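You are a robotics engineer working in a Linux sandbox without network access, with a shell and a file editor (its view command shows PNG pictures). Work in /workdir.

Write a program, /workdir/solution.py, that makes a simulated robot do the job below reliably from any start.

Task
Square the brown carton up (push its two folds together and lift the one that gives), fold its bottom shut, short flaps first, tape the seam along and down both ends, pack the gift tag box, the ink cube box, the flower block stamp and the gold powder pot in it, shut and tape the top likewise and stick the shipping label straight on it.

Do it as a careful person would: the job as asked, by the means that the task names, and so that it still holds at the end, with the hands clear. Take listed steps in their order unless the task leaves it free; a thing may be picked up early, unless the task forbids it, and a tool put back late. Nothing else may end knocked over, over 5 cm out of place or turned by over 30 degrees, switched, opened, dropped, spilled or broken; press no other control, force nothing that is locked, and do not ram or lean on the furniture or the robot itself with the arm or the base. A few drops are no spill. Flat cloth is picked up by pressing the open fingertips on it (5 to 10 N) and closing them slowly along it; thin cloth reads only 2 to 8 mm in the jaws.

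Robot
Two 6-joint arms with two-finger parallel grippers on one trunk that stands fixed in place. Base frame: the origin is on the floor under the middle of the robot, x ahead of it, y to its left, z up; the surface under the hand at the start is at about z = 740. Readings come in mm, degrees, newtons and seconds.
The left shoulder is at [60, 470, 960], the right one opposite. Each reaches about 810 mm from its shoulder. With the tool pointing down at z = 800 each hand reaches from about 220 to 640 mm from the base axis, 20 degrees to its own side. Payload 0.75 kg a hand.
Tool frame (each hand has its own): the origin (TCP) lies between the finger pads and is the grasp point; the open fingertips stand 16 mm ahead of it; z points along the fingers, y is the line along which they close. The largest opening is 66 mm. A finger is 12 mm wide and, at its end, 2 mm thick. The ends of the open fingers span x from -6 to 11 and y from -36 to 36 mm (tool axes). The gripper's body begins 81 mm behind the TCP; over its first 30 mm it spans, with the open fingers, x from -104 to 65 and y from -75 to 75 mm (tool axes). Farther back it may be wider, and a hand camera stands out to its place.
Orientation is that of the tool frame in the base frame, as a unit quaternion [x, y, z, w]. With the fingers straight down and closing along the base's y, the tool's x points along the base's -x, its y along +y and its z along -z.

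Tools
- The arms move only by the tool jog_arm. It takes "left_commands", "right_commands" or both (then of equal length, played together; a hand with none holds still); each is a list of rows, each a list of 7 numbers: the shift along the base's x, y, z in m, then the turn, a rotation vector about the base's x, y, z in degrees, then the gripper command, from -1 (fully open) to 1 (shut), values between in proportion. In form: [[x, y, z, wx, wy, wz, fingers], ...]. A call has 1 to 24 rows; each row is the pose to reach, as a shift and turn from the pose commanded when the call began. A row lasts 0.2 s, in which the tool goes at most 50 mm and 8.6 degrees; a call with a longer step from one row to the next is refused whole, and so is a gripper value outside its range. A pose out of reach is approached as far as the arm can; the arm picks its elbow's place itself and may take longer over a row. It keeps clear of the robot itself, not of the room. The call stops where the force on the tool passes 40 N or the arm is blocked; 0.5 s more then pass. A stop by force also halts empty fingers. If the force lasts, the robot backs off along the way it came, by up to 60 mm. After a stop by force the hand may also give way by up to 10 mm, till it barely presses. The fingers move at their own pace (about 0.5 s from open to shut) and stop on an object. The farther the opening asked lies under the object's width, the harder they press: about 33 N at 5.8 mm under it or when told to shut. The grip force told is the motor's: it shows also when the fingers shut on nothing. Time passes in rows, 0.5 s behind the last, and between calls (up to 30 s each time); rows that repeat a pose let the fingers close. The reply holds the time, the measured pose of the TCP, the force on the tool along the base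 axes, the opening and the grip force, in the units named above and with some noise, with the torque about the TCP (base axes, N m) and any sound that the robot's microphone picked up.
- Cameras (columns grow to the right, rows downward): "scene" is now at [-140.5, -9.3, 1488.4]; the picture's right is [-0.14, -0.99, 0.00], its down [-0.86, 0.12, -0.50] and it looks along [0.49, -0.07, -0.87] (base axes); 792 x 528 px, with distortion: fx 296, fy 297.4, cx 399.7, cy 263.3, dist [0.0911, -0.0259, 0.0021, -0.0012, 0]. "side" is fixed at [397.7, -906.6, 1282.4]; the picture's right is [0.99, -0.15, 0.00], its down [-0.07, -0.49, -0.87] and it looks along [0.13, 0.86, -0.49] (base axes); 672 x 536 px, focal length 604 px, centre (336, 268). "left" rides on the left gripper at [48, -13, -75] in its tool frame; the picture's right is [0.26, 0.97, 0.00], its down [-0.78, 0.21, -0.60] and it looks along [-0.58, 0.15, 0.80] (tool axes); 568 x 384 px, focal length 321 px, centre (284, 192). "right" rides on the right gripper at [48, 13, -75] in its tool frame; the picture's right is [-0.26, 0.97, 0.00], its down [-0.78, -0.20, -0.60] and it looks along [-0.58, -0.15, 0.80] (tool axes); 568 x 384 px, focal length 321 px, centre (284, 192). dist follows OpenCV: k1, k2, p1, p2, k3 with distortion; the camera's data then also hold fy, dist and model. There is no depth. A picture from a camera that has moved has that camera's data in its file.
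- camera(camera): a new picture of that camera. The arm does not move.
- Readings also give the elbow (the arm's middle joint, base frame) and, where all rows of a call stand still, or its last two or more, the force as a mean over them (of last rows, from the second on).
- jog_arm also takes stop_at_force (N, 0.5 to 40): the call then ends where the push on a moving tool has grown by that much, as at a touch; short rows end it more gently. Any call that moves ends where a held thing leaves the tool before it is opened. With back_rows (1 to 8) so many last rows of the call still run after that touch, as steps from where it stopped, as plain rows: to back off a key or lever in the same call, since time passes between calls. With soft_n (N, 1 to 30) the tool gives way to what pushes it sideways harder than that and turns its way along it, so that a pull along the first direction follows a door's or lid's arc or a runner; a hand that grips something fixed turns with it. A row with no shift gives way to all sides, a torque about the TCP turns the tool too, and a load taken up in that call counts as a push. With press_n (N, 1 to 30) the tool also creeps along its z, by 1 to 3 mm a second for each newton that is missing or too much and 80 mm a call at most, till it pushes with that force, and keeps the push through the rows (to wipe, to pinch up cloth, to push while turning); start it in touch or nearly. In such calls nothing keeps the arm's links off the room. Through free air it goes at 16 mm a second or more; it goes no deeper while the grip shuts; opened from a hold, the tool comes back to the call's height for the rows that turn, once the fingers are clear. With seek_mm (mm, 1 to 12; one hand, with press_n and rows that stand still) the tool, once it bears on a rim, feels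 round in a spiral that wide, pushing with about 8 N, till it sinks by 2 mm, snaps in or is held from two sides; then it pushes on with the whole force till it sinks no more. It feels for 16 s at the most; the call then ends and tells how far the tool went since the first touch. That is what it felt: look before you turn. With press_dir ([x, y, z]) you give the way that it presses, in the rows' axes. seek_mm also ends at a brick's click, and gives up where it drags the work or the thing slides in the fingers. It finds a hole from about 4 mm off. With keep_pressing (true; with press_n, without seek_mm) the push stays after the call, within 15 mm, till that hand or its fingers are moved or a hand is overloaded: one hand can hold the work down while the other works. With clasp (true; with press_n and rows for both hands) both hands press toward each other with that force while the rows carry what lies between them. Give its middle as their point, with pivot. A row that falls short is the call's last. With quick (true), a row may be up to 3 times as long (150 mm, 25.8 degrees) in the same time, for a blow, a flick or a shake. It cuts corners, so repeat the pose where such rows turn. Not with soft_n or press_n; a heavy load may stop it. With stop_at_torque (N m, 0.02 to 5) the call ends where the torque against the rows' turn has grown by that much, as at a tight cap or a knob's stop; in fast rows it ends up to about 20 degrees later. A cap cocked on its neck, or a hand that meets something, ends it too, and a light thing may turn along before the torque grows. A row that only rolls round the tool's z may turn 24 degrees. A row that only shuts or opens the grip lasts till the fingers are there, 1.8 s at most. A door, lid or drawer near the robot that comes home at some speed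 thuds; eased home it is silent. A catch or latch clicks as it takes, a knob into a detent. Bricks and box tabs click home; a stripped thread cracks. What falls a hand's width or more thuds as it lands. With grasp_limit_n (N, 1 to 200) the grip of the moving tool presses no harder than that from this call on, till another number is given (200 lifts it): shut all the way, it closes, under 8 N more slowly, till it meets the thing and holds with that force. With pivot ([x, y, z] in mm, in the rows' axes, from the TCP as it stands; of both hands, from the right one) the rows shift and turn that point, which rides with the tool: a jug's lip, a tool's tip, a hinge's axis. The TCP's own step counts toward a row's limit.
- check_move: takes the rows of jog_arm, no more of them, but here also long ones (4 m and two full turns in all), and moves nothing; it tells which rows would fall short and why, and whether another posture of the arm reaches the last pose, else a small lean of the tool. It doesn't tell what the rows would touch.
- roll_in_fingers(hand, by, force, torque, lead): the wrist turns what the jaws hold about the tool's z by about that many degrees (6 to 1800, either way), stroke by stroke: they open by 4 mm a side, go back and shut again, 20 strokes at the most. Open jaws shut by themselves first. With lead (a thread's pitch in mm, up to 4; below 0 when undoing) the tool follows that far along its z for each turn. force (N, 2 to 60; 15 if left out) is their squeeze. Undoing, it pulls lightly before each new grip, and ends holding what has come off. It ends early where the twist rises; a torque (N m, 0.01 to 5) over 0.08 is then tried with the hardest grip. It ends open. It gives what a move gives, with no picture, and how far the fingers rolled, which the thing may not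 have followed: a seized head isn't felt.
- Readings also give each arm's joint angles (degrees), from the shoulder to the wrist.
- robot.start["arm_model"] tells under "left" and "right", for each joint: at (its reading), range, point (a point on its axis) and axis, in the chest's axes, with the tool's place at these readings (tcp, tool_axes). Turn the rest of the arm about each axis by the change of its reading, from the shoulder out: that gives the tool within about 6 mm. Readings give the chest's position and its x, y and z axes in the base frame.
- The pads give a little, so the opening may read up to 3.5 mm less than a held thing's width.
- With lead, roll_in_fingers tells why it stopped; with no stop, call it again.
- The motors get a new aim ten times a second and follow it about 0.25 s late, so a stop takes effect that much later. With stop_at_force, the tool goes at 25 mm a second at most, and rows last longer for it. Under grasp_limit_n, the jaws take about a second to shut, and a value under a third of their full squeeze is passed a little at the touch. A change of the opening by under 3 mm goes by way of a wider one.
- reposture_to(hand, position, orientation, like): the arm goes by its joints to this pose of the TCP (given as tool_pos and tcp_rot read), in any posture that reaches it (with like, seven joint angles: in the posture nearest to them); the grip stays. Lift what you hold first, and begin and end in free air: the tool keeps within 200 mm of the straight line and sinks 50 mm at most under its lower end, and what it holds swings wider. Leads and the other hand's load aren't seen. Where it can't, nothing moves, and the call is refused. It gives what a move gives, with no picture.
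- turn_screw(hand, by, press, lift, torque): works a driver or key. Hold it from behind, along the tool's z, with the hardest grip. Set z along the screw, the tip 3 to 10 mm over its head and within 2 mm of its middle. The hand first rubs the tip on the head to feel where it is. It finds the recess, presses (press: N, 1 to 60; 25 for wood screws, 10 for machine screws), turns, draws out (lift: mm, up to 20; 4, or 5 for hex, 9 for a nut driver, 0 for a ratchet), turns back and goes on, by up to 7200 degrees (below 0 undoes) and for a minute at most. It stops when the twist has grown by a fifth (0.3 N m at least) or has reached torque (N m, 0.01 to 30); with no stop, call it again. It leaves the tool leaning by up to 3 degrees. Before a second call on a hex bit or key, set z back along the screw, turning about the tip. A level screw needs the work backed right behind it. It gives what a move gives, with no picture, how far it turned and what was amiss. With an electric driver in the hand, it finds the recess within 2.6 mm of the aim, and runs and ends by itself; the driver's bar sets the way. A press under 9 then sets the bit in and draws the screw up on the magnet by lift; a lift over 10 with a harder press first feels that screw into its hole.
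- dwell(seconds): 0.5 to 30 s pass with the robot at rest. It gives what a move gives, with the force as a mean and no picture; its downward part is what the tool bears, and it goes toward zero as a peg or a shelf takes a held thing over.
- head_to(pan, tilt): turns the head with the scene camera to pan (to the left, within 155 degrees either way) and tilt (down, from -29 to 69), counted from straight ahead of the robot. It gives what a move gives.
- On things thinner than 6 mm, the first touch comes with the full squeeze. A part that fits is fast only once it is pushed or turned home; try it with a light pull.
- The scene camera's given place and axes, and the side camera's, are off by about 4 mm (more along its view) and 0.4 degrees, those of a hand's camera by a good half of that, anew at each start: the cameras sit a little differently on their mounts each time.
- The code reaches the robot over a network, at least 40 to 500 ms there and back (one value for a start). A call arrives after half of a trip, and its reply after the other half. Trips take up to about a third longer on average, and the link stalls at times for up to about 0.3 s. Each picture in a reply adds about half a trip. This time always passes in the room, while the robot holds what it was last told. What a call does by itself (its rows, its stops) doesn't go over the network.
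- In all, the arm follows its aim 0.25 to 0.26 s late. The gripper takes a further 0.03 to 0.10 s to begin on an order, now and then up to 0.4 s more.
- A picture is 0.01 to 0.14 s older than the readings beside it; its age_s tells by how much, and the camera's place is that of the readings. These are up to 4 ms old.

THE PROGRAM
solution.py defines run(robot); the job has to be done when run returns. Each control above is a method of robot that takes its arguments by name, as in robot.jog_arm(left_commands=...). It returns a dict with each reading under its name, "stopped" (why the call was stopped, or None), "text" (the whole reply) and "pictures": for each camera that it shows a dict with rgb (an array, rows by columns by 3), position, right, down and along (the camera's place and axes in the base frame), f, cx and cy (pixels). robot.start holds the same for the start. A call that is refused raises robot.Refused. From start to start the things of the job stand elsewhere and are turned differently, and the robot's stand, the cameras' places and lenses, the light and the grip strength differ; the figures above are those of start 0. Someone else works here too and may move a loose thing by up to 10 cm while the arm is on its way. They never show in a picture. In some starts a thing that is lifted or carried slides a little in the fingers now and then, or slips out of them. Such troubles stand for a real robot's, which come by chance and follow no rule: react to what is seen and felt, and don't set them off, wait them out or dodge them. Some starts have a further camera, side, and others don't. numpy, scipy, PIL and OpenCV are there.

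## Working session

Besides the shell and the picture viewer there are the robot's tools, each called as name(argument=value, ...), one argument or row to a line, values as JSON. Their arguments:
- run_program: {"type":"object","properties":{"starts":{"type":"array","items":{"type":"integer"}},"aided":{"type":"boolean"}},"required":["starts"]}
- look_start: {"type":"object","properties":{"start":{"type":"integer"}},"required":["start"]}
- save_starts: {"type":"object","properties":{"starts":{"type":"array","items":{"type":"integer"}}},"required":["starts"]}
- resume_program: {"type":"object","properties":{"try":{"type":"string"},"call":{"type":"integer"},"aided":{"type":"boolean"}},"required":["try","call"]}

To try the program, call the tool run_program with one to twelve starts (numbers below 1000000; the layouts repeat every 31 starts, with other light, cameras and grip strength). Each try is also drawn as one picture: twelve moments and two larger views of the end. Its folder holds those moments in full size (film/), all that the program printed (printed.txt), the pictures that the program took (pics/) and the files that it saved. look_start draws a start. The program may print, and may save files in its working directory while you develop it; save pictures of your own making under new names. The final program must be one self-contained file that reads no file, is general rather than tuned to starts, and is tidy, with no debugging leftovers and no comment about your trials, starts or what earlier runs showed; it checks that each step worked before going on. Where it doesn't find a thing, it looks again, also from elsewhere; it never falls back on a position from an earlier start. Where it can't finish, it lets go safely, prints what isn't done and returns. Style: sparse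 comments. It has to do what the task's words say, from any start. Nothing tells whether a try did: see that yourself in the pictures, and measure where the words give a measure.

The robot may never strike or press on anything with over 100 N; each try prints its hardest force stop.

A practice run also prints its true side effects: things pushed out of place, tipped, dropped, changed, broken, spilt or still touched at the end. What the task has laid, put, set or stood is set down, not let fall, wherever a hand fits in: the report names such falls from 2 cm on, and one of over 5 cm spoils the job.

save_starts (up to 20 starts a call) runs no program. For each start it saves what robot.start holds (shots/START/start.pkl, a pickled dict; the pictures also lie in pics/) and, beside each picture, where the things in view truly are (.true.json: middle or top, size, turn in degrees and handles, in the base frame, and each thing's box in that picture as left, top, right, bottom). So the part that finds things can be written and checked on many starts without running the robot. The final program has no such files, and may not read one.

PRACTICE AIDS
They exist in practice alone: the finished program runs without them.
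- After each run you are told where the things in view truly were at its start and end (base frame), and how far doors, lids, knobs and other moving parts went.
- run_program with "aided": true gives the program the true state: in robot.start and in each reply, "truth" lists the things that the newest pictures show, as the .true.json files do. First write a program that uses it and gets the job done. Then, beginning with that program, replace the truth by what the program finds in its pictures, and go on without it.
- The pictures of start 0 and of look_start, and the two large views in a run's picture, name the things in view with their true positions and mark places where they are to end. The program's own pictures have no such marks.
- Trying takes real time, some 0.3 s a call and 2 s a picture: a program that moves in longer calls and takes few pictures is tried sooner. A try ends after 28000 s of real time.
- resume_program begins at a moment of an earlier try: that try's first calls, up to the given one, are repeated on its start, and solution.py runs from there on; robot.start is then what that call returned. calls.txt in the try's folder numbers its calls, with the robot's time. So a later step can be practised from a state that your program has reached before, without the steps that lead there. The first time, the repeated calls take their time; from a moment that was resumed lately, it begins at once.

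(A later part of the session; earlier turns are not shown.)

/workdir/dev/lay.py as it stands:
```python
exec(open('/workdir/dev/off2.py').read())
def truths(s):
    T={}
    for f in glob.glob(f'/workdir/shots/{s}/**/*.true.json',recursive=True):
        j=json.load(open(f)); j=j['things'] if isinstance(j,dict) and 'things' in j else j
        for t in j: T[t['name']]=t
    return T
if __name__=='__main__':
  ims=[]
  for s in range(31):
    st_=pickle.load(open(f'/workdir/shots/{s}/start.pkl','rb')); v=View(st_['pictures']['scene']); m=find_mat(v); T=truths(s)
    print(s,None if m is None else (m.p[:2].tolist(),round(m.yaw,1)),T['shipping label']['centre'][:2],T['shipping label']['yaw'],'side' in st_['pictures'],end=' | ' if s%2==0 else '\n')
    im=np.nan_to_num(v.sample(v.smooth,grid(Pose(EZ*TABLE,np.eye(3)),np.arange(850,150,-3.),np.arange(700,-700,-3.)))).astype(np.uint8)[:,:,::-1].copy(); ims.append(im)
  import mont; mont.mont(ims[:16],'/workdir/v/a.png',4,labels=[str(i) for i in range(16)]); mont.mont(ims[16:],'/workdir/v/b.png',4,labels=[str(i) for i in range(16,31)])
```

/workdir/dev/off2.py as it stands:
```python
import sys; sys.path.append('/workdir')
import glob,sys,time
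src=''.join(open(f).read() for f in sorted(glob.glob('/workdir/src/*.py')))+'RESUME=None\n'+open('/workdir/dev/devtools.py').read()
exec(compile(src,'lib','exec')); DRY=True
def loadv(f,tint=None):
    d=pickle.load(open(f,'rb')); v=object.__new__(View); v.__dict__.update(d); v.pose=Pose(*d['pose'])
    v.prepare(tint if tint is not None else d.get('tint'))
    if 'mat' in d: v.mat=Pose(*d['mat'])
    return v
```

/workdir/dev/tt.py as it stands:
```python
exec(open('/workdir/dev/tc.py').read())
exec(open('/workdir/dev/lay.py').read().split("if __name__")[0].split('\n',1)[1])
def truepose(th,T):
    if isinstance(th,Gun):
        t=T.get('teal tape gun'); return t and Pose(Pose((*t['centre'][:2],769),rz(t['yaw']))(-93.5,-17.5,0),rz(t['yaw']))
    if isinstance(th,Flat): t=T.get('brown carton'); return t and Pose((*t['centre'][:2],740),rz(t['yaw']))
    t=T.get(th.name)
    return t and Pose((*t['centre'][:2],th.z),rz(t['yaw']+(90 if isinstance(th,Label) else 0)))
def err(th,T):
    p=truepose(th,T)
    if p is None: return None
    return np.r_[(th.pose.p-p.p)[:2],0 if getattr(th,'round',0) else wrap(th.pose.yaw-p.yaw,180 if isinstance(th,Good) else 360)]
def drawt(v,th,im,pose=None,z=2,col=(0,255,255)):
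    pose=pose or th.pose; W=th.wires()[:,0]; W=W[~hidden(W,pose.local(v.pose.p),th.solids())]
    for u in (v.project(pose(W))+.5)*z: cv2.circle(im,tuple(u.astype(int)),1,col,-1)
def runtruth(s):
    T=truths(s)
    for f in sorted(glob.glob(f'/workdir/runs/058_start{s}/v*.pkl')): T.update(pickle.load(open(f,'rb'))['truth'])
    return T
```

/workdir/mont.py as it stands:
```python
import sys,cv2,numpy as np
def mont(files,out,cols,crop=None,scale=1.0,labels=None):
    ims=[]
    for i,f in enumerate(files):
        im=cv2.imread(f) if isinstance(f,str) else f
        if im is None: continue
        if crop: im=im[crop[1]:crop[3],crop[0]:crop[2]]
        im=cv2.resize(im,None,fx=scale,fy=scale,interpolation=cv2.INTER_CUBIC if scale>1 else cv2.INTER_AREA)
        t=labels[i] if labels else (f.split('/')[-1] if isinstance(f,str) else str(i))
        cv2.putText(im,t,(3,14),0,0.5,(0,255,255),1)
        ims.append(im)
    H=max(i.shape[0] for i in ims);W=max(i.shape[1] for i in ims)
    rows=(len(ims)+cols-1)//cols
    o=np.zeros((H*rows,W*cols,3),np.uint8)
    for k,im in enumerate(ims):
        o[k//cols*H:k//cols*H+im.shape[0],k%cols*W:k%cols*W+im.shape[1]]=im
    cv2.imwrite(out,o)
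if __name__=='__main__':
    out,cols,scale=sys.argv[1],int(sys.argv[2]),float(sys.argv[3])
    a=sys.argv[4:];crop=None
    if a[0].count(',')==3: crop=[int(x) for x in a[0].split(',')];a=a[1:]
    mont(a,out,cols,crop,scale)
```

```bash
cd /workdir && cat src/h_close.py src/i_tape.py
```

```text
# ---------------------------------------------------------------- folding the flaps

SHORT_WAY = ((-75, 75), (-52, 62), (-30, 54), (0, 56), (25, 58), (50, 55), (80, 48), (102, 44))


def on_short(hand, angle, r):
    """A hand's tips on the outside of the short flap at its own end, in the carton's frame."""
    return tip_at(Carton.hinge((SIDE[hand], 0), angle)(r, 0, 8), aim(8 if hand == "left" else 175, 30))


def over_shorts(x, z):
    """The open left hand upright between the long flaps, with a finger for each short one."""
    return tip_at((x, 0, z), aim(90))


def edge_grip(n, angle):
    """A pinch on a long flap's side edge: the back one's by the right hand, the front one's by the left."""
    hinge, inward = Carton.hinge(n, angle), -n[1] * EX
    z = inward * cos(20) - hinge.R[:, 0] * sin(20)
    return Pose(hinge(52, 0, CARD / 2) - inward * 90, frame(z, np.cross(hinge.R[:, 0], inward)))


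def over_seam(z, y=0.0):
    """The open left hand with a finger for each long flap."""
    return tip_at((-45, y, z), aim(0, 45))


def folding(n, start, end):
    return [edge_grip(n, a) for a in np.linspace(start, end, int(abs(end - start) / 16) + 2)]


def closing_ease(rig, U, start):
    yield ease(rig, "left", [U @ over_shorts(-28, 132), U @ over_shorts(0, 37)])
    for hand, n in (("right", BACK), ("left", FRONT)):
        yield ease(rig, hand, [U @ pose for pose in [edge_grip(n, start).ahead(-45)] + folding(n, start, 70)])
        yield ease(rig, hand, [U @ on_short(hand, *p) for p in SHORT_WAY if p[0] > start - 31])
    yield ease(rig, "left", [U @ over_seam(125, -20), U @ over_seam(53, -20)])


def pinch_flap(rig, hand, n, *further):
    """Takes a long flap by its side edge; further are the hand's later poses. Returns the flap's angle."""
    box = rig.things["carton"]
    for _ in range(3):
        grip = box.pose @ edge_grip(n, box.flaps[n, 1])
        travel(rig, hand, grip.ahead(-45), grip, *further, grip=opening(40), margin=15)
        track(rig, 15)
        far, angle = grip.apart(box.pose @ edge_grip(n, box.flaps[n, 1]))
        if far < 20:
            grip = box.pose @ edge_grip(n, box.flaps[n, 1])
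            rig.go(hand, grip.ahead(-35), grip, speed=12)
            rig.jaws(hand, SHUT)
            return box.flaps[n, 1]
    raise Failed("a long flap could not be pinched")


def let_go_of_flap(rig, hand):
    rig.jaws(hand, opening(16))
    rig.go(hand, rig[hand].target.ahead(-55), speed=12)


def fold_long_flaps(rig):
    """The right hand holds its short flap down. Ends with the left hand pressing all four flaps shut."""
    box = rig.things["carton"]
    box.flaps[RIGHT, 1] = 100
    travel(rig, "left", box.pose @ over_shorts(-28, 132), box.pose @ over_shorts(0, 37), grip=OPEN, margin=12)
    U = track(rig, 15).pose
    rig.go("left", U @ over_shorts(-28, 120))
    rig.settle("left", within=1)
    rig.go("left", *[U @ over_shorts(*p) for p in ((-28, 100), (-22, 75), (-10, 50), (0, 44), (0, 37))], speed=8)
    rig.go("right", U @ on_short("right", 60, 48), U @ on_short("right", 60, 48).ahead(-80), speed=15)
    box.flaps[LEFT, 1] = box.flaps[RIGHT, 1] = 95

    angle = pinch_flap(rig, "right", BACK, *[U @ edge_grip(BACK, a) for a in (0, 35, 70)])
    U = box.pose
    rig.go("right", *[U @ pose for pose in folding(BACK, angle, 42)], speed=8, push=-EZ * 3)
    box.flaps[BACK, 1] = 42
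    rig.go("left", rig["left"].target + U.R @ vec(0, -8, 35), speed=12)
    start = U @ edge_grip(FRONT, box.flaps[FRONT, 1])
    later = [U @ edge_grip(FRONT, a) for a in (0, 35, 70)]
    travel(rig, "left", start.ahead(-45), start, *later, grip=opening(40), margin=15)
    rig.go("right", *[U @ pose for pose in folding(BACK, 42, 70)], speed=8, push=-EZ * 4)
    box.flaps[BACK, 1], box.flaps[LEFT, 1], box.flaps[RIGHT, 1] = 70, 90, 90

    angle = pinch_flap(rig, "left", FRONT, *later)
    V = box.pose
    rig.go("left", *[V @ pose for pose in folding(FRONT, angle, 72)], speed=8, push=-EZ * 3)
    rig.go("left", *[V @ pose for pose in folding(FRONT, 72, 42)], speed=8)
    let_go_of_flap(rig, "left")
    box.flaps[FRONT, 1] = 30
    travel(rig, "left", V @ over_seam(128, -24), V @ over_seam(53, -20), grip=OPEN, margin=15)
    V = track(rig, 15).pose
    rig.go("left", V @ over_seam(118, -26), V @ over_seam(92, -22), V @ over_seam(80, -18), speed=10, push=-EZ * 3)
    let_go_of_flap(rig, "right")
    rig.go("left", V @ over_seam(53, -12), speed=8, push=-EZ * 20)
    box.flaps[BACK, 1] = box.flaps[FRONT, 1] = 87
    track(rig, 30)


def fold_bottom(rig):
    """One short flap is in already, and the left hand still holds the carton."""
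    U = rig.things["carton"].pose
    way = [U @ on_short("right", *p) for p in SHORT_WAY[2:]]
    travel(rig, "right", way[0].ahead(-25), *way, grip=SHUT, margin=15)
    rig.go("right", *way, speed=12)
    rig.jaws("left", OPEN)
    rig.go("left", rig["left"].target.ahead(-45))
    fold_long_flaps(rig)


def fold_top(rig):
    box = rig.things["carton"]
    for h in HANDS:
        travel(rig, h, box.pose @ on_short(h, *SHORT_WAY[0]).ahead(-30), *[box.pose @ on_short(h, *p) for p in SHORT_WAY],
               grip=SHUT, margin=15)
    U = track(rig, 15).pose
    rig.move(*[{h: U @ on_short(h, *p) for h in HANDS} for p in SHORT_WAY], speed=10)
    rig.go("left", U @ on_short("left", 60, 50), U @ on_short("left", 60, 50).ahead(-60), speed=15)
    box.flaps[LEFT, 1] = 55
    fold_long_flaps(rig)


# ---------------------------------------------------------------- taping

TOP = 46 + CARD
# The roller's way: place along the seam, height over the top, the gun's slope, push along the seam and push up.
UP_THE_WALL = ((122, -60, 82, -16, 0), (122, -10, 82, -16, 0), (119, 4, 82, -13, 0), (112, 12, 82, -9, -4), (95, 13, 80, -4, -8))
ALONG = ((-5, 13, 75, -4, -8), (-90, 13, 55, -4, -8))
DOWN_THE_WALL = ((-106, 13, 45, -2, -7), (-116, 8, 38, 0, -6), (-121, -4, 33, 6, -3), (-122, -20, 30, 10, -2), (-122, -50, 30, 10, -2))
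CUT = ((-122, -50, 52, 10, -2), (-150, -50, 52, 0, 0), (-155, 60, 60, 0, 0))


def rolling(s, z, slope, *_):
    """The gun with its roller in the seam's plane, in the carton's frame."""
    R = ry(slope) @ rx(90)
    return Pose(vec(s, 0, TOP + z) - R @ Gun.ROLLER, R)


def on_back_flap(z):
    return tip_at((0, 58, z), aim(-58, 33))


def hooking(U, s, far):
    """The left hand's tips reach over the carton and pull its front wall, at s, towards its middle."""
    touch = vec(s, -WIDTH - 7, 34)
    end = touch + unit([-s, WIDTH + 7, 0]) * far
    way = (touch + (0, -22, 32), touch + (0, -22, 0), touch, end, end + (0, -20, 0), end + (0, -20, 45))
    return [U @ tip_at(p, aim(-28, 45)) for p in way]


def carry_gun(rig, hold):
    """hold is the hand's pose in the gun's frame."""
    arm, gun = rig["right"], hold.inv()
    arm.load, arm.contact = (0.4, gun(110, 10, 0)), gun(Gun.ROLLER)
    arm.cargo = np.c_[gun(Gun.BALLS[:, :3]), Gun.BALLS[:, 3]]
    arm.hold = hold


def take_gun(rig):
    gun, arm = rig.things["tape gun"], rig["right"]

    def plan():
        options = [Pose((57, 0, -1), ry(-lean) @ aim(180)) for lean in (45, 40, 35, 30)]
        arm.hold = choose(options, lambda hold: [ease(rig, "right", [gun.pose @ hold + EZ * 60, gun.pose @ hold], clear=5,
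                                                      without=(gun.name,), width=44)], "to take the tape gun")
        return [arm.hold + EZ * 60, arm.hold]

    _, grip = close_in(rig, "right", gun, plan, opening(44))
    rig.go("right", grip + EZ * 38)
    rig.settle("right")
    rig.go("right", grip, speed=10)
    rig.jaws("right", SHUT, 4)
    require(14 < arm.width < 28, "the tape gun was not gripped")
    carry_gun(rig, Pose(gun.pose.local(arm.pose.p) * vec(1, 0, 1), arm.hold.R))
    arm.held = rig.things.pop("tape gun")
    rig.go("right", grip + EZ * 110, speed=15)


def put_gun_back(rig):
    arm = rig["right"]
    rest = arm.held.pose @ arm.hold
    travel(rig, "right", rest + EZ * 80, rest)
    rig.go("right", rest + EZ * 15)
    rig.settle("right")
    rig.go("right", rest - EZ * 2, speed=4)
    arm.load = None
    rig.go("right", rest)
    rig.jaws("right", opening(44))
    rig.things["tape gun"], arm.held, arm.cargo, arm.contact = arm.held, None, None, TIP
    rig.go("right", rest + EZ * 70)


def dragging(start, end, angle):
    return [start.towards(end, t) @ edge_grip(FRONT, angle) + EZ * 5 for t in np.linspace(0, 1, 6)]


def taping_ease(rig, U):
    arm = rig["right"]
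    yield (115 - overhang(rig, U, BOX_HALF)) / 70
    yield ease(rig, "right", [U @ rolling(*p) @ arm.hold for p in ((145, -60, 82), UP_THE_WALL[0])], arm.load, 12.4, 4)
    way = ((175, 60, 82),) + UP_THE_WALL + ALONG + DOWN_THE_WALL + CUT
    yield ease(rig, "right", [U @ rolling(*p) @ arm.hold for p in way], arm.load, 13.6, 4)
    yield ease(rig, "left", [U @ over_seam(125), U @ over_seam(53)])
    yield ease(rig, "left", [U @ on_back_flap(85).ahead(-20), U @ on_back_flap(51)])
    yield ease(rig, "left", hooking(U, 0, 85), strain=13.6)


def bring_to_taping(rig):
    """The left hand drags the carton by a long flap to where the right arm is strong enough for the gun."""
    box, feet, arm = rig.things["carton"], footprints(rig), rig["right"]

    def rate(U):
        yield floor_gap(feet, U, BOX_HALF) / 20
        yield from taping_ease(rig, U)
        yield ease(rig, "left", dragging(box.pose, U, 45))

    U = choose(spots(425, -115, box.pose.p[2], (-35, -45, -25, -55), 100), rate, "to tape the carton")
    way = ((175, 60, 82),) + UP_THE_WALL + ALONG + DOWN_THE_WALL
    travel(rig, "right", *[U @ rolling(*p) @ arm.hold for p in way])
    rig.go("left", box.pose @ over_seam(125, -12), speed=12)
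    box.flaps[BACK, 1] = box.flaps[FRONT, 1] = 45
    track(rig, 21)
    angle = pinch_flap(rig, "left", FRONT, *dragging(box.pose, U, box.flaps[FRONT, 1]))
    rig.go("left", *dragging(box.pose, U, angle), U @ edge_grip(FRONT, angle), speed=12)
    box.pose = U
    let_go_of_flap(rig, "left")


def lay_tape(rig):
    """The left hand holds the flaps down while the gun goes up one end, along the seam and down the other."""
    box, arm = rig.things["carton"], rig["right"]
    travel(rig, "left", box.pose @ over_seam(125), box.pose @ over_seam(53), grip=OPEN, margin=15)
    U = track(rig, 15).pose
    rig.go("left", U @ over_seam(120))
    rig.settle("left", within=1)
    rig.go("left", U @ over_seam(80), push=-EZ * 5, speed=10)
    rig.go("left", U @ over_seam(53), push=-EZ * 20, speed=8)
    box.flaps[BACK, 1] = box.flaps[FRONT, 1] = 87
    U = track(rig, 30).pose

    def roll(*way, **options):
        rig.move(*[{"right": (U @ rolling(*p) @ arm.hold, None, U.R[:, 0] * p[3] + EZ * p[4])} for p in way], **options)

    roll((150, 20, 82, 0, 0), (145, -60, 82, 0, 0))
    rig.settle("right")
    roll((125, -60, 82, 0, 0), *UP_THE_WALL, speed=4)
    roll(ALONG[0], speed=7)
    rig.go("left", rig["left"].target + EZ * 40, speed=10)
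    travel(rig, "left", U @ on_back_flap(85).ahead(-20), U @ on_back_flap(51), grip=SHUT, margin=15)
    rig.go("left", U @ on_back_flap(70))
    rig.go("left", U @ on_back_flap(51), push=-EZ * 18, speed=6)
    roll(ALONG[1], speed=7)
    roll(*DOWN_THE_WALL, speed=4)
    roll(*CUT[:2], speed=5, spin=3)
    roll(CUT[2])
    rig.go("left", rig["left"].target + EZ * 50)
    travel(rig, "right", Pose((480, -340, 900), rz(-20)) @ rolling(0, -TOP, 60) @ arm.hold)
    track(rig, 30)


def clear_gun_place(rig):
    """The left hand pulls the carton away from where the gun belongs."""
    box, arm = rig.things["carton"], rig["right"]
    home = np.concatenate([pose(rectangle(*half[:2], 0, 12)[:, 0]) for pose, half in arm.held.blocks()])
    for _ in range(6):
        U = box.pose
        if floor_gap(home, U, BOX_HALF) > 18:
            return
        goal = unit(U.R.T @ vec(440 - U.p[0], 150, 0))
        strokes = []
        for s in sorted((0, 20, 35, 50, 60), key=lambda s: -unit([-s, WIDTH + 7, 0]) @ goal):
            way = U.R @ unit([-s, WIDTH + 7, 0])
            far = next((d for d in range(0, 85, 5) if floor_gap(home, U + way * d, BOX_HALF) > 34), 85)
            strokes.append((hooking(U, s, far), U + way * far))
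        poses, end = choose(strokes, lambda stroke: [1.5 * ease(rig, "left", stroke[0], strain=13.6)], "to pull the carton")
        travel(rig, "left", *poses, grip=SHUT, margin=12)
        rig.go("left", *poses[1:], speed=10)
        box.pose = end
        track(rig, reach=35)
    raise Failed("the tape gun's place could not be cleared")


def tape_seam(rig):
    lay_tape(rig)
    clear_gun_place(rig)
    put_gun_back(rig)
```

```bash
cd /workdir && cat src/j_pack.py src/k_label.py src/z_run.py; cat dev/dry.py
```

```text
# ---------------------------------------------------------------- carrying the carton between the hands

CORNER = vec(LENGTH + CARD, -WIDTH - CARD, 0)


def clasp(hand, tilt, gap, z, roll):
    """An open hand round one of two opposite corners, in the carton's frame."""
    inward = -SIDE[hand] * unit([1, -1, 0])
    return tip_at(SIDE[hand] * CORNER + inward * (33 - gap) + EZ * z, aim(heading(inward), tilt, roll))


def carry(rig, ends, route, rate_end, z, roll):
    """Takes the carton by two corners to the first good one of ends.

    route(start, tilt, *end) gives the carton's poses, each with the hands' tilt."""
    box, feet = rig.things["carton"], footprints(rig)

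    def poses(hand, way):
        apart = [pose @ clasp(hand, tilt, 42, z, roll) for pose, tilt in (way[0], way[-1])]
        return apart[:1] + [pose @ clasp(hand, tilt, 0, z, roll) for pose, tilt in way] + apart[1:]

    def rate(option):
        yield (floor_gap(feet, option[0], BOX_HALF) + 5) / 35
        for h in HANDS:
            yield ease(rig, h, poses(h, route(box.pose, tilt, *option)), strain=13.4, clear=6)
        yield from rate_end(option[0])

    tilt = choose((32, 40, 48, 56), lambda tilt: (ease(rig, h, poses(h, [(box.pose, tilt)]), strain=13.4) for h in HANDS),
                  "to clasp the carton")
    option = choose(ends, rate, "to move the carton")
    for h in HANDS:
        travel(rig, h, *poses(h, route(box.pose, tilt, *option)), grip=OPEN)
    way = route(track(rig).pose, tilt, *option)
    rig.move({h: box.pose @ clasp(h, tilt, 14, z, roll) for h in HANDS}, speed=10)
    rig.settle(*HANDS)
    stops = [{h: (pose @ clasp(h, tilt, 0, z, roll), None, -SIDE[h] * 11 * pose.R @ unit(CORNER)) for h in HANDS}
             for pose, tilt in way]
    rig.move(stops[0], speed=4)
    rig.move(*stops[1:-1], speed=12)
    rig.move(stops[-1], speed=6)
    rig.move({h: poses(h, way)[-1] for h in HANDS}, speed=8)
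    box.pose = option[0]


def turn_over(rig):
    """Turns the carton about its diagonal and sets it on its taped bottom."""
    box, axle = rig.things["carton"], Pose(-EZ * 16, rz(heading(CORNER)))

    def route(start, tilt, end, sense):
        down, high = end @ Pose(NOTHING, rx(180)), Pose((430, end.p[1] - 20, 925), rz(-75))
        return ([(start, tilt), (start + EZ * 30, tilt - 5)]
                + [(high @ Pose(NOTHING, rx(sense * a)) @ axle.inv(), 15 * cos(a)) for a in range(0, 181, 15)]
                + [(down + EZ * 25, -30), (down + EZ * 2, -34)])

    ends = [(U, sense) for U in spots(425, 35, ON_END, (-100, -90, -110), 100) for sense in (1, -1)]
    carry(rig, ends, route, lambda U: closing_ease(rig, U, -50), -16, 180)
    box.flaps = {(n, end): 0 if end > 0 else 90 for n, end in box.flaps}
    track(rig, 9)


# ---------------------------------------------------------------- packing

PLACES = {"gift tag box": (-57, 19, 0, 90, 8), "ink cube box": (47, -24, 0, 78, 0),
          "flower block stamp": (40, 39, 90, 72, 0), "gold powder pot": (-45, -45, -90, 78, 0)}


def spread_flaps(rig):
    """Bends the top flaps outwards, opposite ones together, to make room for the hand."""
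    box = rig.things["carton"]
    for pair, inset, slopes in (((LEFT, RIGHT), 30, ((-85, 60), (70, 60))), ((BACK, FRONT), 22, ((-75, 58), (65, 58)))):
        def hands(angle, r, gap):
            return {h: tip_at(box.flap(n, angle)(r, 0, -gap), aim(*slope)) for h, n, slope in zip(HANDS, pair, slopes)}

        out = [(0, 105, 30), (0, 62, inset), (-15, 62, 7), (-30, 62, 5), (-45, 60, 4), (-60, 58, 4), (-85, 54, 3), (-105, 52, 3)]
        for h in HANDS:
            travel(rig, h, *[hands(*p)[h] for p in out], grip=SHUT, margin=15)
        track(rig)
        rig.move(*[hands(*p) for p in out], speed=10)
        rig.move(*[hands(*p) for p in ((-70, 60, 4), (-40, 75, 10), (-25, 115, 10))], speed=15)
        box.flaps.update({(n, 1): -54 for n in pair})
    park(rig, "right")
    track(rig, 24)


def lowering(box, place):
    """A thing's poses on its way down to its place in the carton."""
    x, y, yaw = place
    inner, end = (Pose((*box.pose(a, b, 0)[:2], TABLE + 2 * CARD), box.pose.R @ rz(yaw)) for a, b in ((0.8 * x, 0.75 * y), (x, y)))
    return [inner + EZ * 110, inner + EZ * 68, end + EZ * 42, end + EZ * 12, end]


def pack(rig, good):
    box, arm = rig.things["carton"], rig["left"]
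    x, y, yaw, pitch, off = PLACES[good.name]
    length, width, height = good.size

    def grips():
        away = heading(good.pose.p - SHOULDER["left"]) - good.pose.yaw
        turns = [away + a for a in (0, 30, -30, 60, -60, 90, -90)] if good.round else sorted((0, 180), key=lambda a: abs(wrap(a - away)))
        return [(a, tip_at((off, 0, height - 15), rx(lean) @ aim(0, pitch - less))) for less, lean in
                ((0, 0), (8, 0), (0, 8), (0, -8), (8, 8), (8, -8), (16, 0), (8, 16), (8, -16), (24, 0)) for a in turns]

    def rate(option):
        grip = good.pose @ Pose(NOTHING, rz(option[0])) @ option[1]
        yield ease(rig, "left", [grip + EZ * 60, grip], strain=13.6, clear=2, without=(good.name,),
                   touching=("table", "board"), width=min(66, width + 16))
        yield ease(rig, "left", [pose @ option[1] for pose in lowering(box, (x, y, yaw))], strain=13.6, clear=0,
                   without=(good.name, "carton"), width=width)

    def plan():
        a, arm.hold = choose(grips(), rate, f"to grip the {good.name}")
        grip = Pose(NOTHING, rz(a)) @ arm.hold
        return [grip + EZ * 60, grip]

    above, grip = close_in(rig, "left", good, plan, opening(min(66, width + 16)))
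    rig.go("left", above - EZ * 25)
    rig.settle("left", within=1)
    rig.go("left", grip, speed=12)
    rig.jaws("left", SHUT)
    require(abs(arm.width - width + 2) < 5, f"the {good.name} was not gripped")
    arm.held = rig.things.pop(good.name)
    arm.cargo = np.array([(*arm.hold.local((s, 0, height / 2)), width / 2) for s in np.linspace(-0.5, 0.5, 4) * (length - width)])
    rig.go("left", grip + EZ * 70, speed=15)
    travel(rig, "left", *[pose @ arm.hold for pose in lowering(box, (x, y, yaw))], margin=15)
    way = lowering(track(rig), (x, y, yaw))
    rig.go("left", *[pose @ arm.hold for pose in way[:-1]], speed=12)
    rig.settle("left", within=1)
    rig.go("left", way[-1] @ arm.hold, speed=5)
    rig.jaws("left", opening(width + 7))
    good.pose, good.z = way[-1], way[-1].p[2]
    rig.things[good.name], arm.held, arm.cargo = good, None, None
    rig.go("left", way[-1] @ arm.hold + EZ * 25, way[0] @ arm.hold + EZ * 10, speed=15)
    rig.look("left")


def pack_goods(rig):
    for name in PLACES:
        pack(rig, rig.things[name])
    for name in PLACES:
        del rig.things[name]


# ---------------------------------------------------------------- the label

LABEL_PLACE = Pose((0, -24, TOP), rz(180))
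LAYING = ((-18, 100, 20), (-18, 68, 20), (-20, 55, 20), (-30, 40, 22), (-38, 20, 26), (-42, 4, 30))


def peeling(yaw, pitch):
    """The right hand's poses in the label's frame: before its free end, on it, and drawing it off."""
    grip = tip_at((-42, 0, -1), aim(yaw, pitch, 90))
    return [grip - rz(yaw) @ EX * 32, grip] + [grip + shift for shift in ((-8, 0, 12), (-25, 0, 35), (-40, 0, 70), (-45, 0, 115))]


def laying(yaw, s, z, tilt):
    """The right hand with the label's end at s and z in the frame of the label's place."""
    return tip_at((s, 0, z), ry(tilt) @ aim(yaw, 0, 90))


def dab(s, z):
    return tip_at((s, 0, z), aim(180, 55))


def label_pinch(rig):
    label = rig.things["shipping label"]
    options = [(yaw, pitch) for pitch in (20, 27, 34) for yaw in (0, -15, 15, -30, 30)] + [(-45, 27), (45, 27), (-45, 36), (0, 45)]
    return choose(options, lambda pinch: [ease(rig, "right", [label.pose @ pose for pose in peeling(*pinch)], clear=4,
                                               touching=(label.name,), width=22)], "to take the label")


def bring_to_labelling(rig):
    yaw, _ = label_pinch(rig)

    def route(start, tilt, end):
        return [(start, tilt)] + [(start.towards(end, t) + EZ * 4, tilt) for t in (0, 0.33, 0.66, 1)] + [(end, tilt)]

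    def rate(U):
        place = U @ LABEL_PLACE
        yield ease(rig, "right", [place @ laying(yaw, *p) for p in LAYING + ((-120, 50, 30),)], clear=4, width=12)
        yield ease(rig, "left", [place @ dab(100, 80), place @ dab(35, 0), place @ dab(-50, 0)])

    carry(rig, [(U,) for U in spots(430, 10, ON_END, (-80, -70, -90), 100)], route, rate, 12, 0)
    track(rig)


def stick_label(rig):
    box, label, arm = rig.things["carton"], rig.things["shipping label"], rig["right"]
    way = close_in(rig, "right", label, lambda: peeling(*label_pinch(rig)), opening(22), 10)
    pinch = heading(label.pose.R.T @ way[1].R[:, 2])
    rig.go("right", way[0])
    rig.settle("right", within=1)
    rig.go("right", way[1], speed=8)
    rig.jaws("right", SHUT)
    rig.go("right", *way[2:], speed=10)
    arm.cargo = np.array([(*laying(pinch, -42, 0, 0).local((x, y, 0)), 14) for x in (-30, -5, 20, 45) for y in (-26, 0, 26)])
    place = box.pose @ LABEL_PLACE
    travel(rig, "right", *[place @ laying(pinch, *p) for p in LAYING])
    travel(rig, "left", place @ dab(100, 80), place @ dab(0, 0), grip=opening(40))
    place = track(rig).pose @ LABEL_PLACE
    rig.go("right", place @ laying(pinch, *LAYING[0]))
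    rig.settle("right", within=1)
    rig.go("right", *[place @ laying(pinch, *p) for p in LAYING[1:]], speed=6)

    def press(s):
        rig.move({"left": place @ dab(s, 14)}, {"left": (place @ dab(s, 1), None, -EZ * 10)}, speed=8)

    rig.go("left", place @ dab(35, 25))
    press(35)
    rig.go("left", place @ dab(35, 14))
    press(5)
    rig.go("right", place @ laying(pinch, -40, 8, 30), grip=opening(12), hold=3)
    rig.go("right", place @ laying(pinch, -75, 8, 30), speed=4)
    arm.cargo = None
    rig.go("right", place @ laying(pinch, -120, 50, 30))
    for before, s in ((5, -25), (-25, -47)):
        rig.go("left", place @ dab(before, 14))
        press(s)
    rig.go("left", place @ dab(-47, 20), place @ dab(60, 110))
    rig.look("left")
    park(rig, *HANDS)
    rig.look("scene")


# ---------------------------------------------------------------- the job

STEPS = [("find the things", survey), ("square the carton", square_carton), ("stand it up", stand_up),
         ("fold the bottom", fold_bottom), ("take the tape gun", take_gun), ("bring it to taping", bring_to_taping),
         ("tape the bottom", tape_seam), ("turn the carton over", turn_over), ("spread the flaps", spread_flaps),
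         ("pack the goods", pack_goods), ("fold the top", fold_top), ("take the tape gun", take_gun),
         ("bring it to taping", bring_to_taping), ("tape the top", tape_seam), ("bring it to labelling", bring_to_labelling),
         ("stick the label on", stick_label)]


def run(robot):
    rig = Rig(robot)
    for i, (name, step) in enumerate(STEPS):
        try:
            step(rig)
        except (Failed, robot.Refused) as trouble:
            print(f"Not done, because {trouble}:", ", ".join(name for name, _ in STEPS[i:]))
            return
# dry.py [-v] starts... : perfect robot and perception on the true layouts
import sys,os
exec(open('/workdir/dev/tt.py').read())
V='-v' in sys.argv; starts=[int(a) for a in sys.argv[1:] if a.isdigit()] or range(31)
def where():
    f=sys._getframe(2)
    while f:
        if f.f_code.co_filename=='lib' and f.f_code.co_name not in ('move','go','jaws','settle','travel','play','park','roll','press','close_in'): return f'{f.f_code.co_name}:{f.f_lineno}'
        f=f.f_back
def put(a,q,grip): a.goal=q; a.grip=grip; a.q_read=q-a.offset-FLEX*weight_torque(a.hand,q,a.load); a.read=forward(a.hand,a.q_read); a.width=33*(1-grip)
NOTE=[]; CNT=[0,0]
def play(self,tracks,hold,**o):
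    w=where(); worst={}; lim={h:(99,99,0,0) for h in tracks}; n=len(next(iter(tracks.values()))); CNT[0]+=(n+hold+23)//24; CNT[1]+=n+hold
    for i in range(n):
        for h in tracks:
            q=tracks[h][i][0]; lim[h]=(min(lim[h][0],room(q)),min(lim[h][1],abs(q[4])),max(lim[h][2],np.abs(q-self[h].goal).max()),max(lim[h][3],abs(weight_torque(h,q,self[h].load)[1]))); put(self[h],q,tracks[h][i][1]); self[h].push=tracks[h][i][2]
        if i%2 and i<n-1: continue
        for h in tracks:
            s=Space(self,h,touching=('carton','table','board')+tuple(PLACES)+(('tape gun',) if 'gun' in w else ('shipping label',) if 'label' in w else ()),width=self[h].width)
            for nm,g in zip(s.names+('arm',),s.gaps(self[h].goal)): worst[h[0],nm]=min(worst.get((h[0],nm),999),g)
    bad=[f'{h}:{nm} {g:.0f}' for (h,nm),g in worst.items() if g<(8 if V else 0)]+[f'{h[0]}:room {l[0]:.0f} q4 {l[1]:.0f} step {l[2]:.0f} T {l[3]:.1f}' for h,l in lim.items() if l[0]<2 or l[2]>30 or l[3]>13]
    if not V: bad=[b for b in bad if 'carton' not in b and not ('arm' in b and 'label' in w)]
    if bad: NOTE.append(f'{w} '+', '.join(bad))
Rig.play=play; Rig.call=lambda self,name,**k: {'stopped':None}; Rig.look=lambda s,n: CNT.__setitem__(0,CNT[0]+1)
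Thing.find0=Thing.find; Flat.find0=Flat.find; Thing.find=Flat.find=lambda *a,**k: True
def track(rig,*a,**k): CNT[0]+=1; return rig.things['carton']
_req=require
def require(ok,text):
    if 'gripped' not in text and 'DRY' not in text: _req(ok,text)
_choose=choose
def choose(options,rate,purpose):
    t=time.time(); c=_choose(options,rate,purpose); r=list(rate(c)); i=[k for k,o in enumerate(options) if o is c][0]; t=time.time()-t
    if V or min(r)<0.6 or t>8: NOTE.append(f'{purpose} #{i} {np.round(np.minimum(r,1),1).tolist()} {t:.0f}s')
    return c
_route=Space.route
def route(self,a,b,m=25.):
    t=time.time()
    try: r=_route(self,a,b,m)
    except Failed:
        for q in (a,b): g=self.gaps(q); NOTE.append(str((q.round(),[( (self.names+('arm',))[i],round(g[i])) for i in np.argsort(g)[:3]])))
        raise
    if time.time()-t>2: NOTE.append(f'{where()} route {time.time()-t:.0f}s {len(r)}')
    return r
Space.route=route
def why(rig,hand,poses,load=None,without=('carton',),touching=('table',),**held):
    for q in postures(hand,poses[0]):
        track,least=follow(hand,q,poses); sp=Space(rig,hand,without,touching,False,**held); g=np.array([sp.gaps(q) for q in track]).min(0); T=np.array(track)
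        print('   ',hand,'least',round(least),'n',len(track),'minq4',np.abs(T[:,4]).min().round(),'gap',g.min().round(),sp.names[g.argmin()],'torque',round(max(abs(weight_torque(hand,q,load)[1]) for q in track),1),T[0].round(),T[-1].round())
def setup(s):
    st_=pickle.load(open(f'/workdir/shots/{s}/start.pkl','rb')); v=View(st_['pictures']['scene']); T=runtruth(s)
    class R: start=st_; Refused=KeyError
    rig=Rig(R); rig.mat=find_mat(v)
    for h in HANDS: put(rig[h],inverse(h,rest_pose(h)),OPEN)
    rig.things={"table": [block(rig.mat, (-MAT[0] - 35, -1200, -140), (900, 1200, 0))], "room": furniture(rig, v)}
    goods=the_goods()
    for th in [Flat(rig.mat), Gun(), Label()] + goods:
        th.pose=truepose(th,T)
        if th.pose is None and not th.find0([v],rig.mat(20,370 if th in goods else -370,0),360):
            assert isinstance(th,Gun),th.name; th.pose=Pose(rig.mat(-113,-272,29),rz(0)); print('fake gun')
        rig.things[th.name]=th
    rig.things["board"] = [block(Pose(good.pose.p, goods[0].pose.R), (-72, -42, -8), (72, 42, 0)) for good in goods]
    return rig
for s in starts:
    t=time.time(); NOTE.clear(); CNT[:]=0,0; rig=setup(s); F=rig.things['carton'].pose
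    for name,step in STEPS[1:int(os.environ.get('N',99))]:
        try: step(rig)
        except Failed as e: NOTE.append(f'FAILED {name}: {e} '+str([f'{f.name}:{f.lineno}' for f in traceback.extract_tb(e.__traceback__)][1:4])); break
    print(s,'mat',rig.mat.p[:2],'F',F.p[:2],round(F.yaw),CNT,f'{time.time()-t:.0f}s'); print(''.join(f'    {n}\n' for n in NOTE),end='',flush=True)
```

```bash
cd /workdir && grep -l "lock\|LOCK" dev/old/*.py; for f in f7 f8 f9 f10; do echo "=== $f"; cat dev/old/$f.py | cut -c1-260; done; ls runs/059_start26 runs/059_start6
```

```text
dev/old/devtools_old.py
dev/old/e12.py
dev/old/f27.py
dev/old/f29.py
dev/old/f30.py
dev/old/f9.py
dev/old/k6.py
=== f7
def run(robot):
    S=restore(robot); rig=S['rig']; F=Pose((487,77,740),rz(-85))
    pin=lambda y,z: F@tipf((55,y,z),aim(80,42,90))
    def cr(a,push=0,pitch=75,low=0,y=-15):
        return F@tipf((105+150*cos(a)-push+3*sin(a),y,-2+150*sin(a)-low),aim(180,pitch,90),-1)
    rig.move({'left':pin(-135,12),'right':cr(14,-12)+EZ*30},{'left':pin(-102,11),'right':cr(14,-12)},speed=15)
    rig.go('left',pin(-102,5),push=-EZ*12,speed=4); shot(rig)
    u=-F.R[:,0]
    rig.go('right',cr(14),push=u*6,speed=4)
    rig.go('right',cr(30),cr(45,0,72),push=u*5,speed=12); shot(rig)
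    rig.go('right',cr(60,0,68,4),cr(75,0,64,10),cr(90,0,60,18),push=u*4,speed=12); shot(rig)
    rig.go('right',cr(90,0,60,34),push=u*3-EZ*10,speed=5); shot(rig)
    ckpt('sq',S)
    h=vec(-105,-42,80)
    at=lambda a,r,yaw,d=3: F@tipf(h+vec(r*sin(a)-d*cos(a),-r*cos(a)-d*sin(a),0),aim(yaw,15,0))
    rig.go('left',pin(-102,20),pin(-170,70)); shot(rig)
    rig.swing('left',at(-60,110,45)+EZ*20); rig.go('left',at(-25,58,45),speed=20); shot(rig)
    ckpt('ready',S)
    for a,y in ((15,45),(45,50),(70,60),(90,68),(105,75)):
        rig.go('left',at(a,58,y),speed=10); shot(rig,a)
    ckpt('in',S)
    rig.go('left',at(105,58,75).ahead(-90),speed=15); shot(rig)
    rig.call('dwell',seconds=5); shot(rig)
=== f8
def run(robot):
    S=restore(robot); rig=S['rig']; F=Pose((488,81,740),rz(-83))
    pin=lambda y,z: F@tipf((55,y,z),aim(80,42,90))
    h=vec(-105,-42,85)
    at=lambda a,r,yaw,p,d=3: F@tipf(h+vec(r*sin(a)-d*cos(a),-r*cos(a)-d*sin(a),0),aim(yaw,p,0))
    rig.go('left',pin(-102,20),pin(-170,70),pin(-190,120)+vec(0,150,60))
    P=[at(-25,58,25,25),at(15,58,30,22),at(45,58,40,18),at(70,58,50,15),at(90,58,60,15),at(108,58,72,15)]
    up=P[0]+vec(-40,50,120)
    rig.swing('left',up,best('left',up,*P)); rig.go('left',P[0],speed=20); shot2(rig)
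    ckpt('ready',S)
    for p in P[1:]:
        rig.go('left',p,speed=10); shot2(rig)
    ckpt('in',S)
    rig.go('left',P[-1].ahead(-90),speed=15); shot2(rig)
    rig.call('dwell',seconds=5); shot2(rig)
=== f9
def run(robot):
    S=restore(robot); rig=S['rig']; F=Pose((488,81,740),rz(-83))
    h=vec(-105,-42,85)
    at=lambda a,r,yaw,p,d=3: F@tipf(h+vec(r*sin(a)-d*cos(a),-r*cos(a)-d*sin(a),0),aim(yaw,p,0))
    rig.go('left',at(118,58,78,12),speed=10); shot2(rig)
    R=rig['right'].target
    rig.go('right',R+EZ*14,speed=4); shot2(rig)
    rig.go('right',R+F.R@vec(20,0,25),R+F.R@vec(60,0,80),speed=8); shot2(rig)
    rig.go('left',at(118,58,78,12).ahead(-25),speed=5); shot2(rig)
    rig.go('left',at(118,58,78,12).ahead(-110),speed=15); shot2(rig)
    rig.call('dwell',seconds=20); shot2(rig)
    ckpt('lock',S)
=== f10
def run(robot):
    S=restore(robot); rig=S['rig']
    rig.go('right',rig['right'].target+vec(0,-100,40)); rig.swing('right',rest_pose('right'))
    B=shot2(rig); B=Pose((*B.p[:2],818.5),rz(B.yaw)@rx(90))
    B1=Pose((470,20,861),rz(-90))
    opts=[]
    for s in (1,-1):
        G=Pose((-5,76.7,108),frame((sin(45),0,-cos(45)),(0,s,0)))
        path=[B+EZ*25]+[Pose(B.p+(B1.p-B.p)*t+EZ*z,B.towards(B1,t).R) for t,z in ((.25,55),(.5,62),(.75,48),(1,22))]+[B1+EZ*2]
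        P=[(B@G).ahead(-70),B@G]+[b@G for b in path]; q=best('left',*P); opts.append((np.abs(q-rig['left'].q).sum(),G,P,q))
    _,G,P,q=min(opts,key=lambda o:o[0])
    rig.go('left',rig['left'].target+vec(-20,30,70),grip=OPEN); rig.swing('left',P[0],q); rig.go('left',P[1],speed=15); rig.jaws('left',SHUT); shot2(rig)
    rig['left'].load=(0.1,vec(0,0,80))
    rig.go('left',P[2]); shot2(rig)
    rig.go('left',*P[3:5],speed=20); shot2(rig)
    rig.go('left',*P[5:7],speed=20); shot2(rig)
    rig.go('left',P[7],speed=6); shot2(rig); rig['left'].load=None
    rig.jaws('left',OPEN); shot2(rig)
    rig.go('left',P[7].ahead(-50),P[7].ahead(-50)+vec(-40,120,20)); shot2(rig)
    ckpt('up',S)
runs/059_start26:
calls.txt
film
film.png
log.txt
pics
printed.txt
solution.py
v003_scene.jpg
v003_scene.pkl
v005_left.jpg
v005_left.pkl
v007_left.jpg
v007_left.pkl
v009_left.jpg
v009_left.pkl
v011_left.jpg
v011_left.pkl
v013_left.jpg
v013_left.pkl
v015_left.jpg
v015_left.pkl
v018_right.jpg
v018_right.pkl
v020_right.jpg
v020_right.pkl
v022_right.jpg
v022_right.pkl
v024_right.jpg
v024_right.pkl
v026_right.jpg
v026_right.pkl
v028_right.jpg
v028_right.pkl
v030_right.jpg
v030_right.pkl
v032_right.jpg
v032_right.pkl
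v034_right.jpg
v034_right.pkl
v036_right.jpg
v036_right.pkl
v038_side.jpg
v039_scene.jpg
v039_scene.pkl

runs/059_start6:
calls.txt
ck_0.json
ck_1.json
film
film.png
log.txt
pics
printed.txt
solution.py
v003_scene.jpg
v003_scene.pkl
v005_left.jpg
v005_left.pkl
v007_left.jpg
v007_left.pkl
v009_left.jpg
v009_left.pkl
v011_left.jpg
v011_left.pkl
v013_left.jpg
v013_left.pkl
v015_left.jpg
v015_left.pkl
v018_right.jpg
v018_right.pkl
v020_right.jpg
v020_right.pkl
v022_right.jpg
v022_right.pkl
v024_right.jpg
v024_right.pkl
v026_right.jpg
v026_right.pkl
v028_right.jpg
v028_right.pkl
v030_scene.jpg
v030_scene.pkl
v033_scene.jpg
v033_scene.pkl
v034_left.jpg
v034_left.pkl
v035_right.jpg
v035_right.pkl
v036_side.jpg
v042_scene.jpg
v042_scene.pkl
v043_side.jpg
v047_scene.jpg
v047_scene.pkl
v048_left.jpg
v048_left.pkl
v049_right.jpg
v049_right.pkl
v050_side.jpg
v062_scene.jpg
v062_scene.pkl
v063_side.jpg
v066_scene.jpg
v066_scene.pkl
v067_left.jpg
v067_left.pkl
v068_right.jpg
v068_right.pkl
v069_side.jpg
v081_scene.jpg
v081_scene.pkl
v082_side.jpg
v088_scene.jpg
v088_scene.pkl
v089_left.jpg
v089_left.pkl
v090_right.jpg
v090_right.pkl
v091_side.jpg
v093_scene.jpg
v093_scene.pkl
v094_side.jpg
v099_scene.jpg
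v099_scene.pkl
v100_left.jpg
v100_left.pkl
v101_right.jpg
v101_right.pkl
v102_side.jpg
v103_side.jpg
v104_scene.jpg
v104_scene.pkl
```

```bash
cd /workdir && D=runs/059_start26; python3 mont.py v/a.png 4 0.6 $D/v003_scene.jpg $D/v0{18,20,22,24,26,28,30,32,34,36}_right.jpg; cat dev/tt.py | cut -c1-250; cat dev/tc.py | cut -c1-250
```

```text
exec(open('/workdir/dev/tc.py').read())
exec(open('/workdir/dev/lay.py').read().split("if __name__")[0].split('\n',1)[1])
def truepose(th,T):
    if isinstance(th,Gun):
        t=T.get('teal tape gun'); return t and Pose(Pose((*t['centre'][:2],769),rz(t['yaw']))(-93.5,-17.5,0),rz(t['yaw']))
    if isinstance(th,Flat): t=T.get('brown carton'); return t and Pose((*t['centre'][:2],740),rz(t['yaw']))
    t=T.get(th.name)
    return t and Pose((*t['centre'][:2],th.z),rz(t['yaw']+(90 if isinstance(th,Label) else 0)))
def err(th,T):
    p=truepose(th,T)
    if p is None: return None
    return np.r_[(th.pose.p-p.p)[:2],0 if getattr(th,'round',0) else wrap(th.pose.yaw-p.yaw,180 if isinstance(th,Good) else 360)]
def drawt(v,th,im,pose=None,z=2,col=(0,255,255)):
    pose=pose or th.pose; W=th.wires()[:,0]; W=W[~hidden(W,pose.local(v.pose.p),th.solids())]
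    for u in (v.project(pose(W))+.5)*z: cv2.circle(im,tuple(u.astype(int)),1,col,-1)
def runtruth(s):
    T=truths(s)
    for f in sorted(glob.glob(f'/workdir/runs/058_start{s}/v*.pkl')): T.update(pickle.load(open(f,'rb'))['truth'])
    return T
exec(open('/workdir/dev/off2.py').read())
import mont
def truecarton(T):
    DEV.truth=T; B=truebox(); flip=rx(180) if B.R[2,2]<-0.7 else np.eye(3)
    box=Carton(Pose(B.p,B.R@flip))
    for (n,end) in box.flaps:
        m=flip@vec(*n,end); k=f"{NAMES[round(m[0]),round(m[1])]} {'bottom' if m[2]>0 else 'top'} flap"
        box.flaps[n,end]=T[k]['now'] if k in T else (90. if (end<0 and B.p[2]<800) or (end>0 and n[0] and B.R[2,2]**2>.5) else 0.)
    return box
def draw(v,box,col=(0,255,255),im=None,z=2):
    if im is None: im=cv2.resize(v.rgb[:,:,::-1],None,fx=z,fy=z,interpolation=cv2.INTER_CUBIC)
    pl=box.plates()
    for k,(p,h) in pl.items():
        W=p(rectangle(h[0],h[1],0,4))[:,0]; W=W[~hidden(W,box.pose.local(v.pose.p),[b for kk,b in pl.items() if kk!=k])]
        for u in (v.project(box.pose(W))+.5)*z: cv2.circle(im,tuple(u.astype(int)),0,col,-1)
    return im
def crop(v,im,p,r=170,z=2):
    c=(v.project(p)*z).astype(int); return im[max(c[1]-r,0):c[1]+r,max(c[0]-r,0):c[0]+r]

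def cases(runs):
    rng=np.random.default_rng(0); out=[]
    for p in runs:
        T={}
        for f in sorted(glob.glob(f'/workdir/runs/{p}*/v*_scene.pkl')):
            v=loadv(f); T={**{k:t for k,t in T.items() if 'flap' in k},**v.truth}
            if sum('flap' in k for k in v.truth)<4: continue
            box=truecarton(v.truth); DEV.truth=T; b2=truecarton(T); box.flaps=b2.flaps; up=abs(box.pose.R[2,2])
            if not (up>0.997 or abs(box.pose.R[2,1])>0.998): continue
            prior=copy.deepcopy(box); R=box.pose.R
            prior.pose=Pose(box.pose.p+vec(*rng.uniform(-18,18,2),0),rz(rng.uniform(-8,8))@R)
            for n in SHORT+LONG: prior.flaps[n,1]+=rng.uniform(-15,15)
            out.append((f,v,box,prior))
    return out
def evaluate(C,show=False):
    E=[]; ims=[]; labs=[]
    for f,v,box,prior in C:
        t=time.time(); got,q,c=prior.fit([v],30,12,30); t=time.time()-t
        e=got.pose.p-box.pose.p; a=turn_of(got.pose.R@box.pose.R.T)[2]; fe=np.array([got.flaps[n,1]-box.flaps[n,1] for n in SHORT+LONG])
        E.append((*e[:2],a,q,c,*fe,t))
        if show and (np.hypot(*e[:2])>5 or abs(a)>2.5):
            print(f[14:17],f[-14:-10],e[:2],round(a,1),round(q,2),round(c),fe.round()); ims.append(crop(v,draw(v,got),box.pose.p)); labs.append(f[14:17]+f[-14:-10])
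    E=np.array(E); r=lambda x: np.round(x,2).tolist(); print(PAR,len(E),'mean',r(E.mean(0)[:5]),'std',r(E.std(0)[:4]),'flap',r(np.median(np.abs(E[:,5:9]))),r(np.mean(np.abs(E[:,5:9])>15)),'t',r(E[:,9].mean()))
    if ims: mont.mont(ims[:12],'/workdir/v/a.png',4,labels=labs)
```

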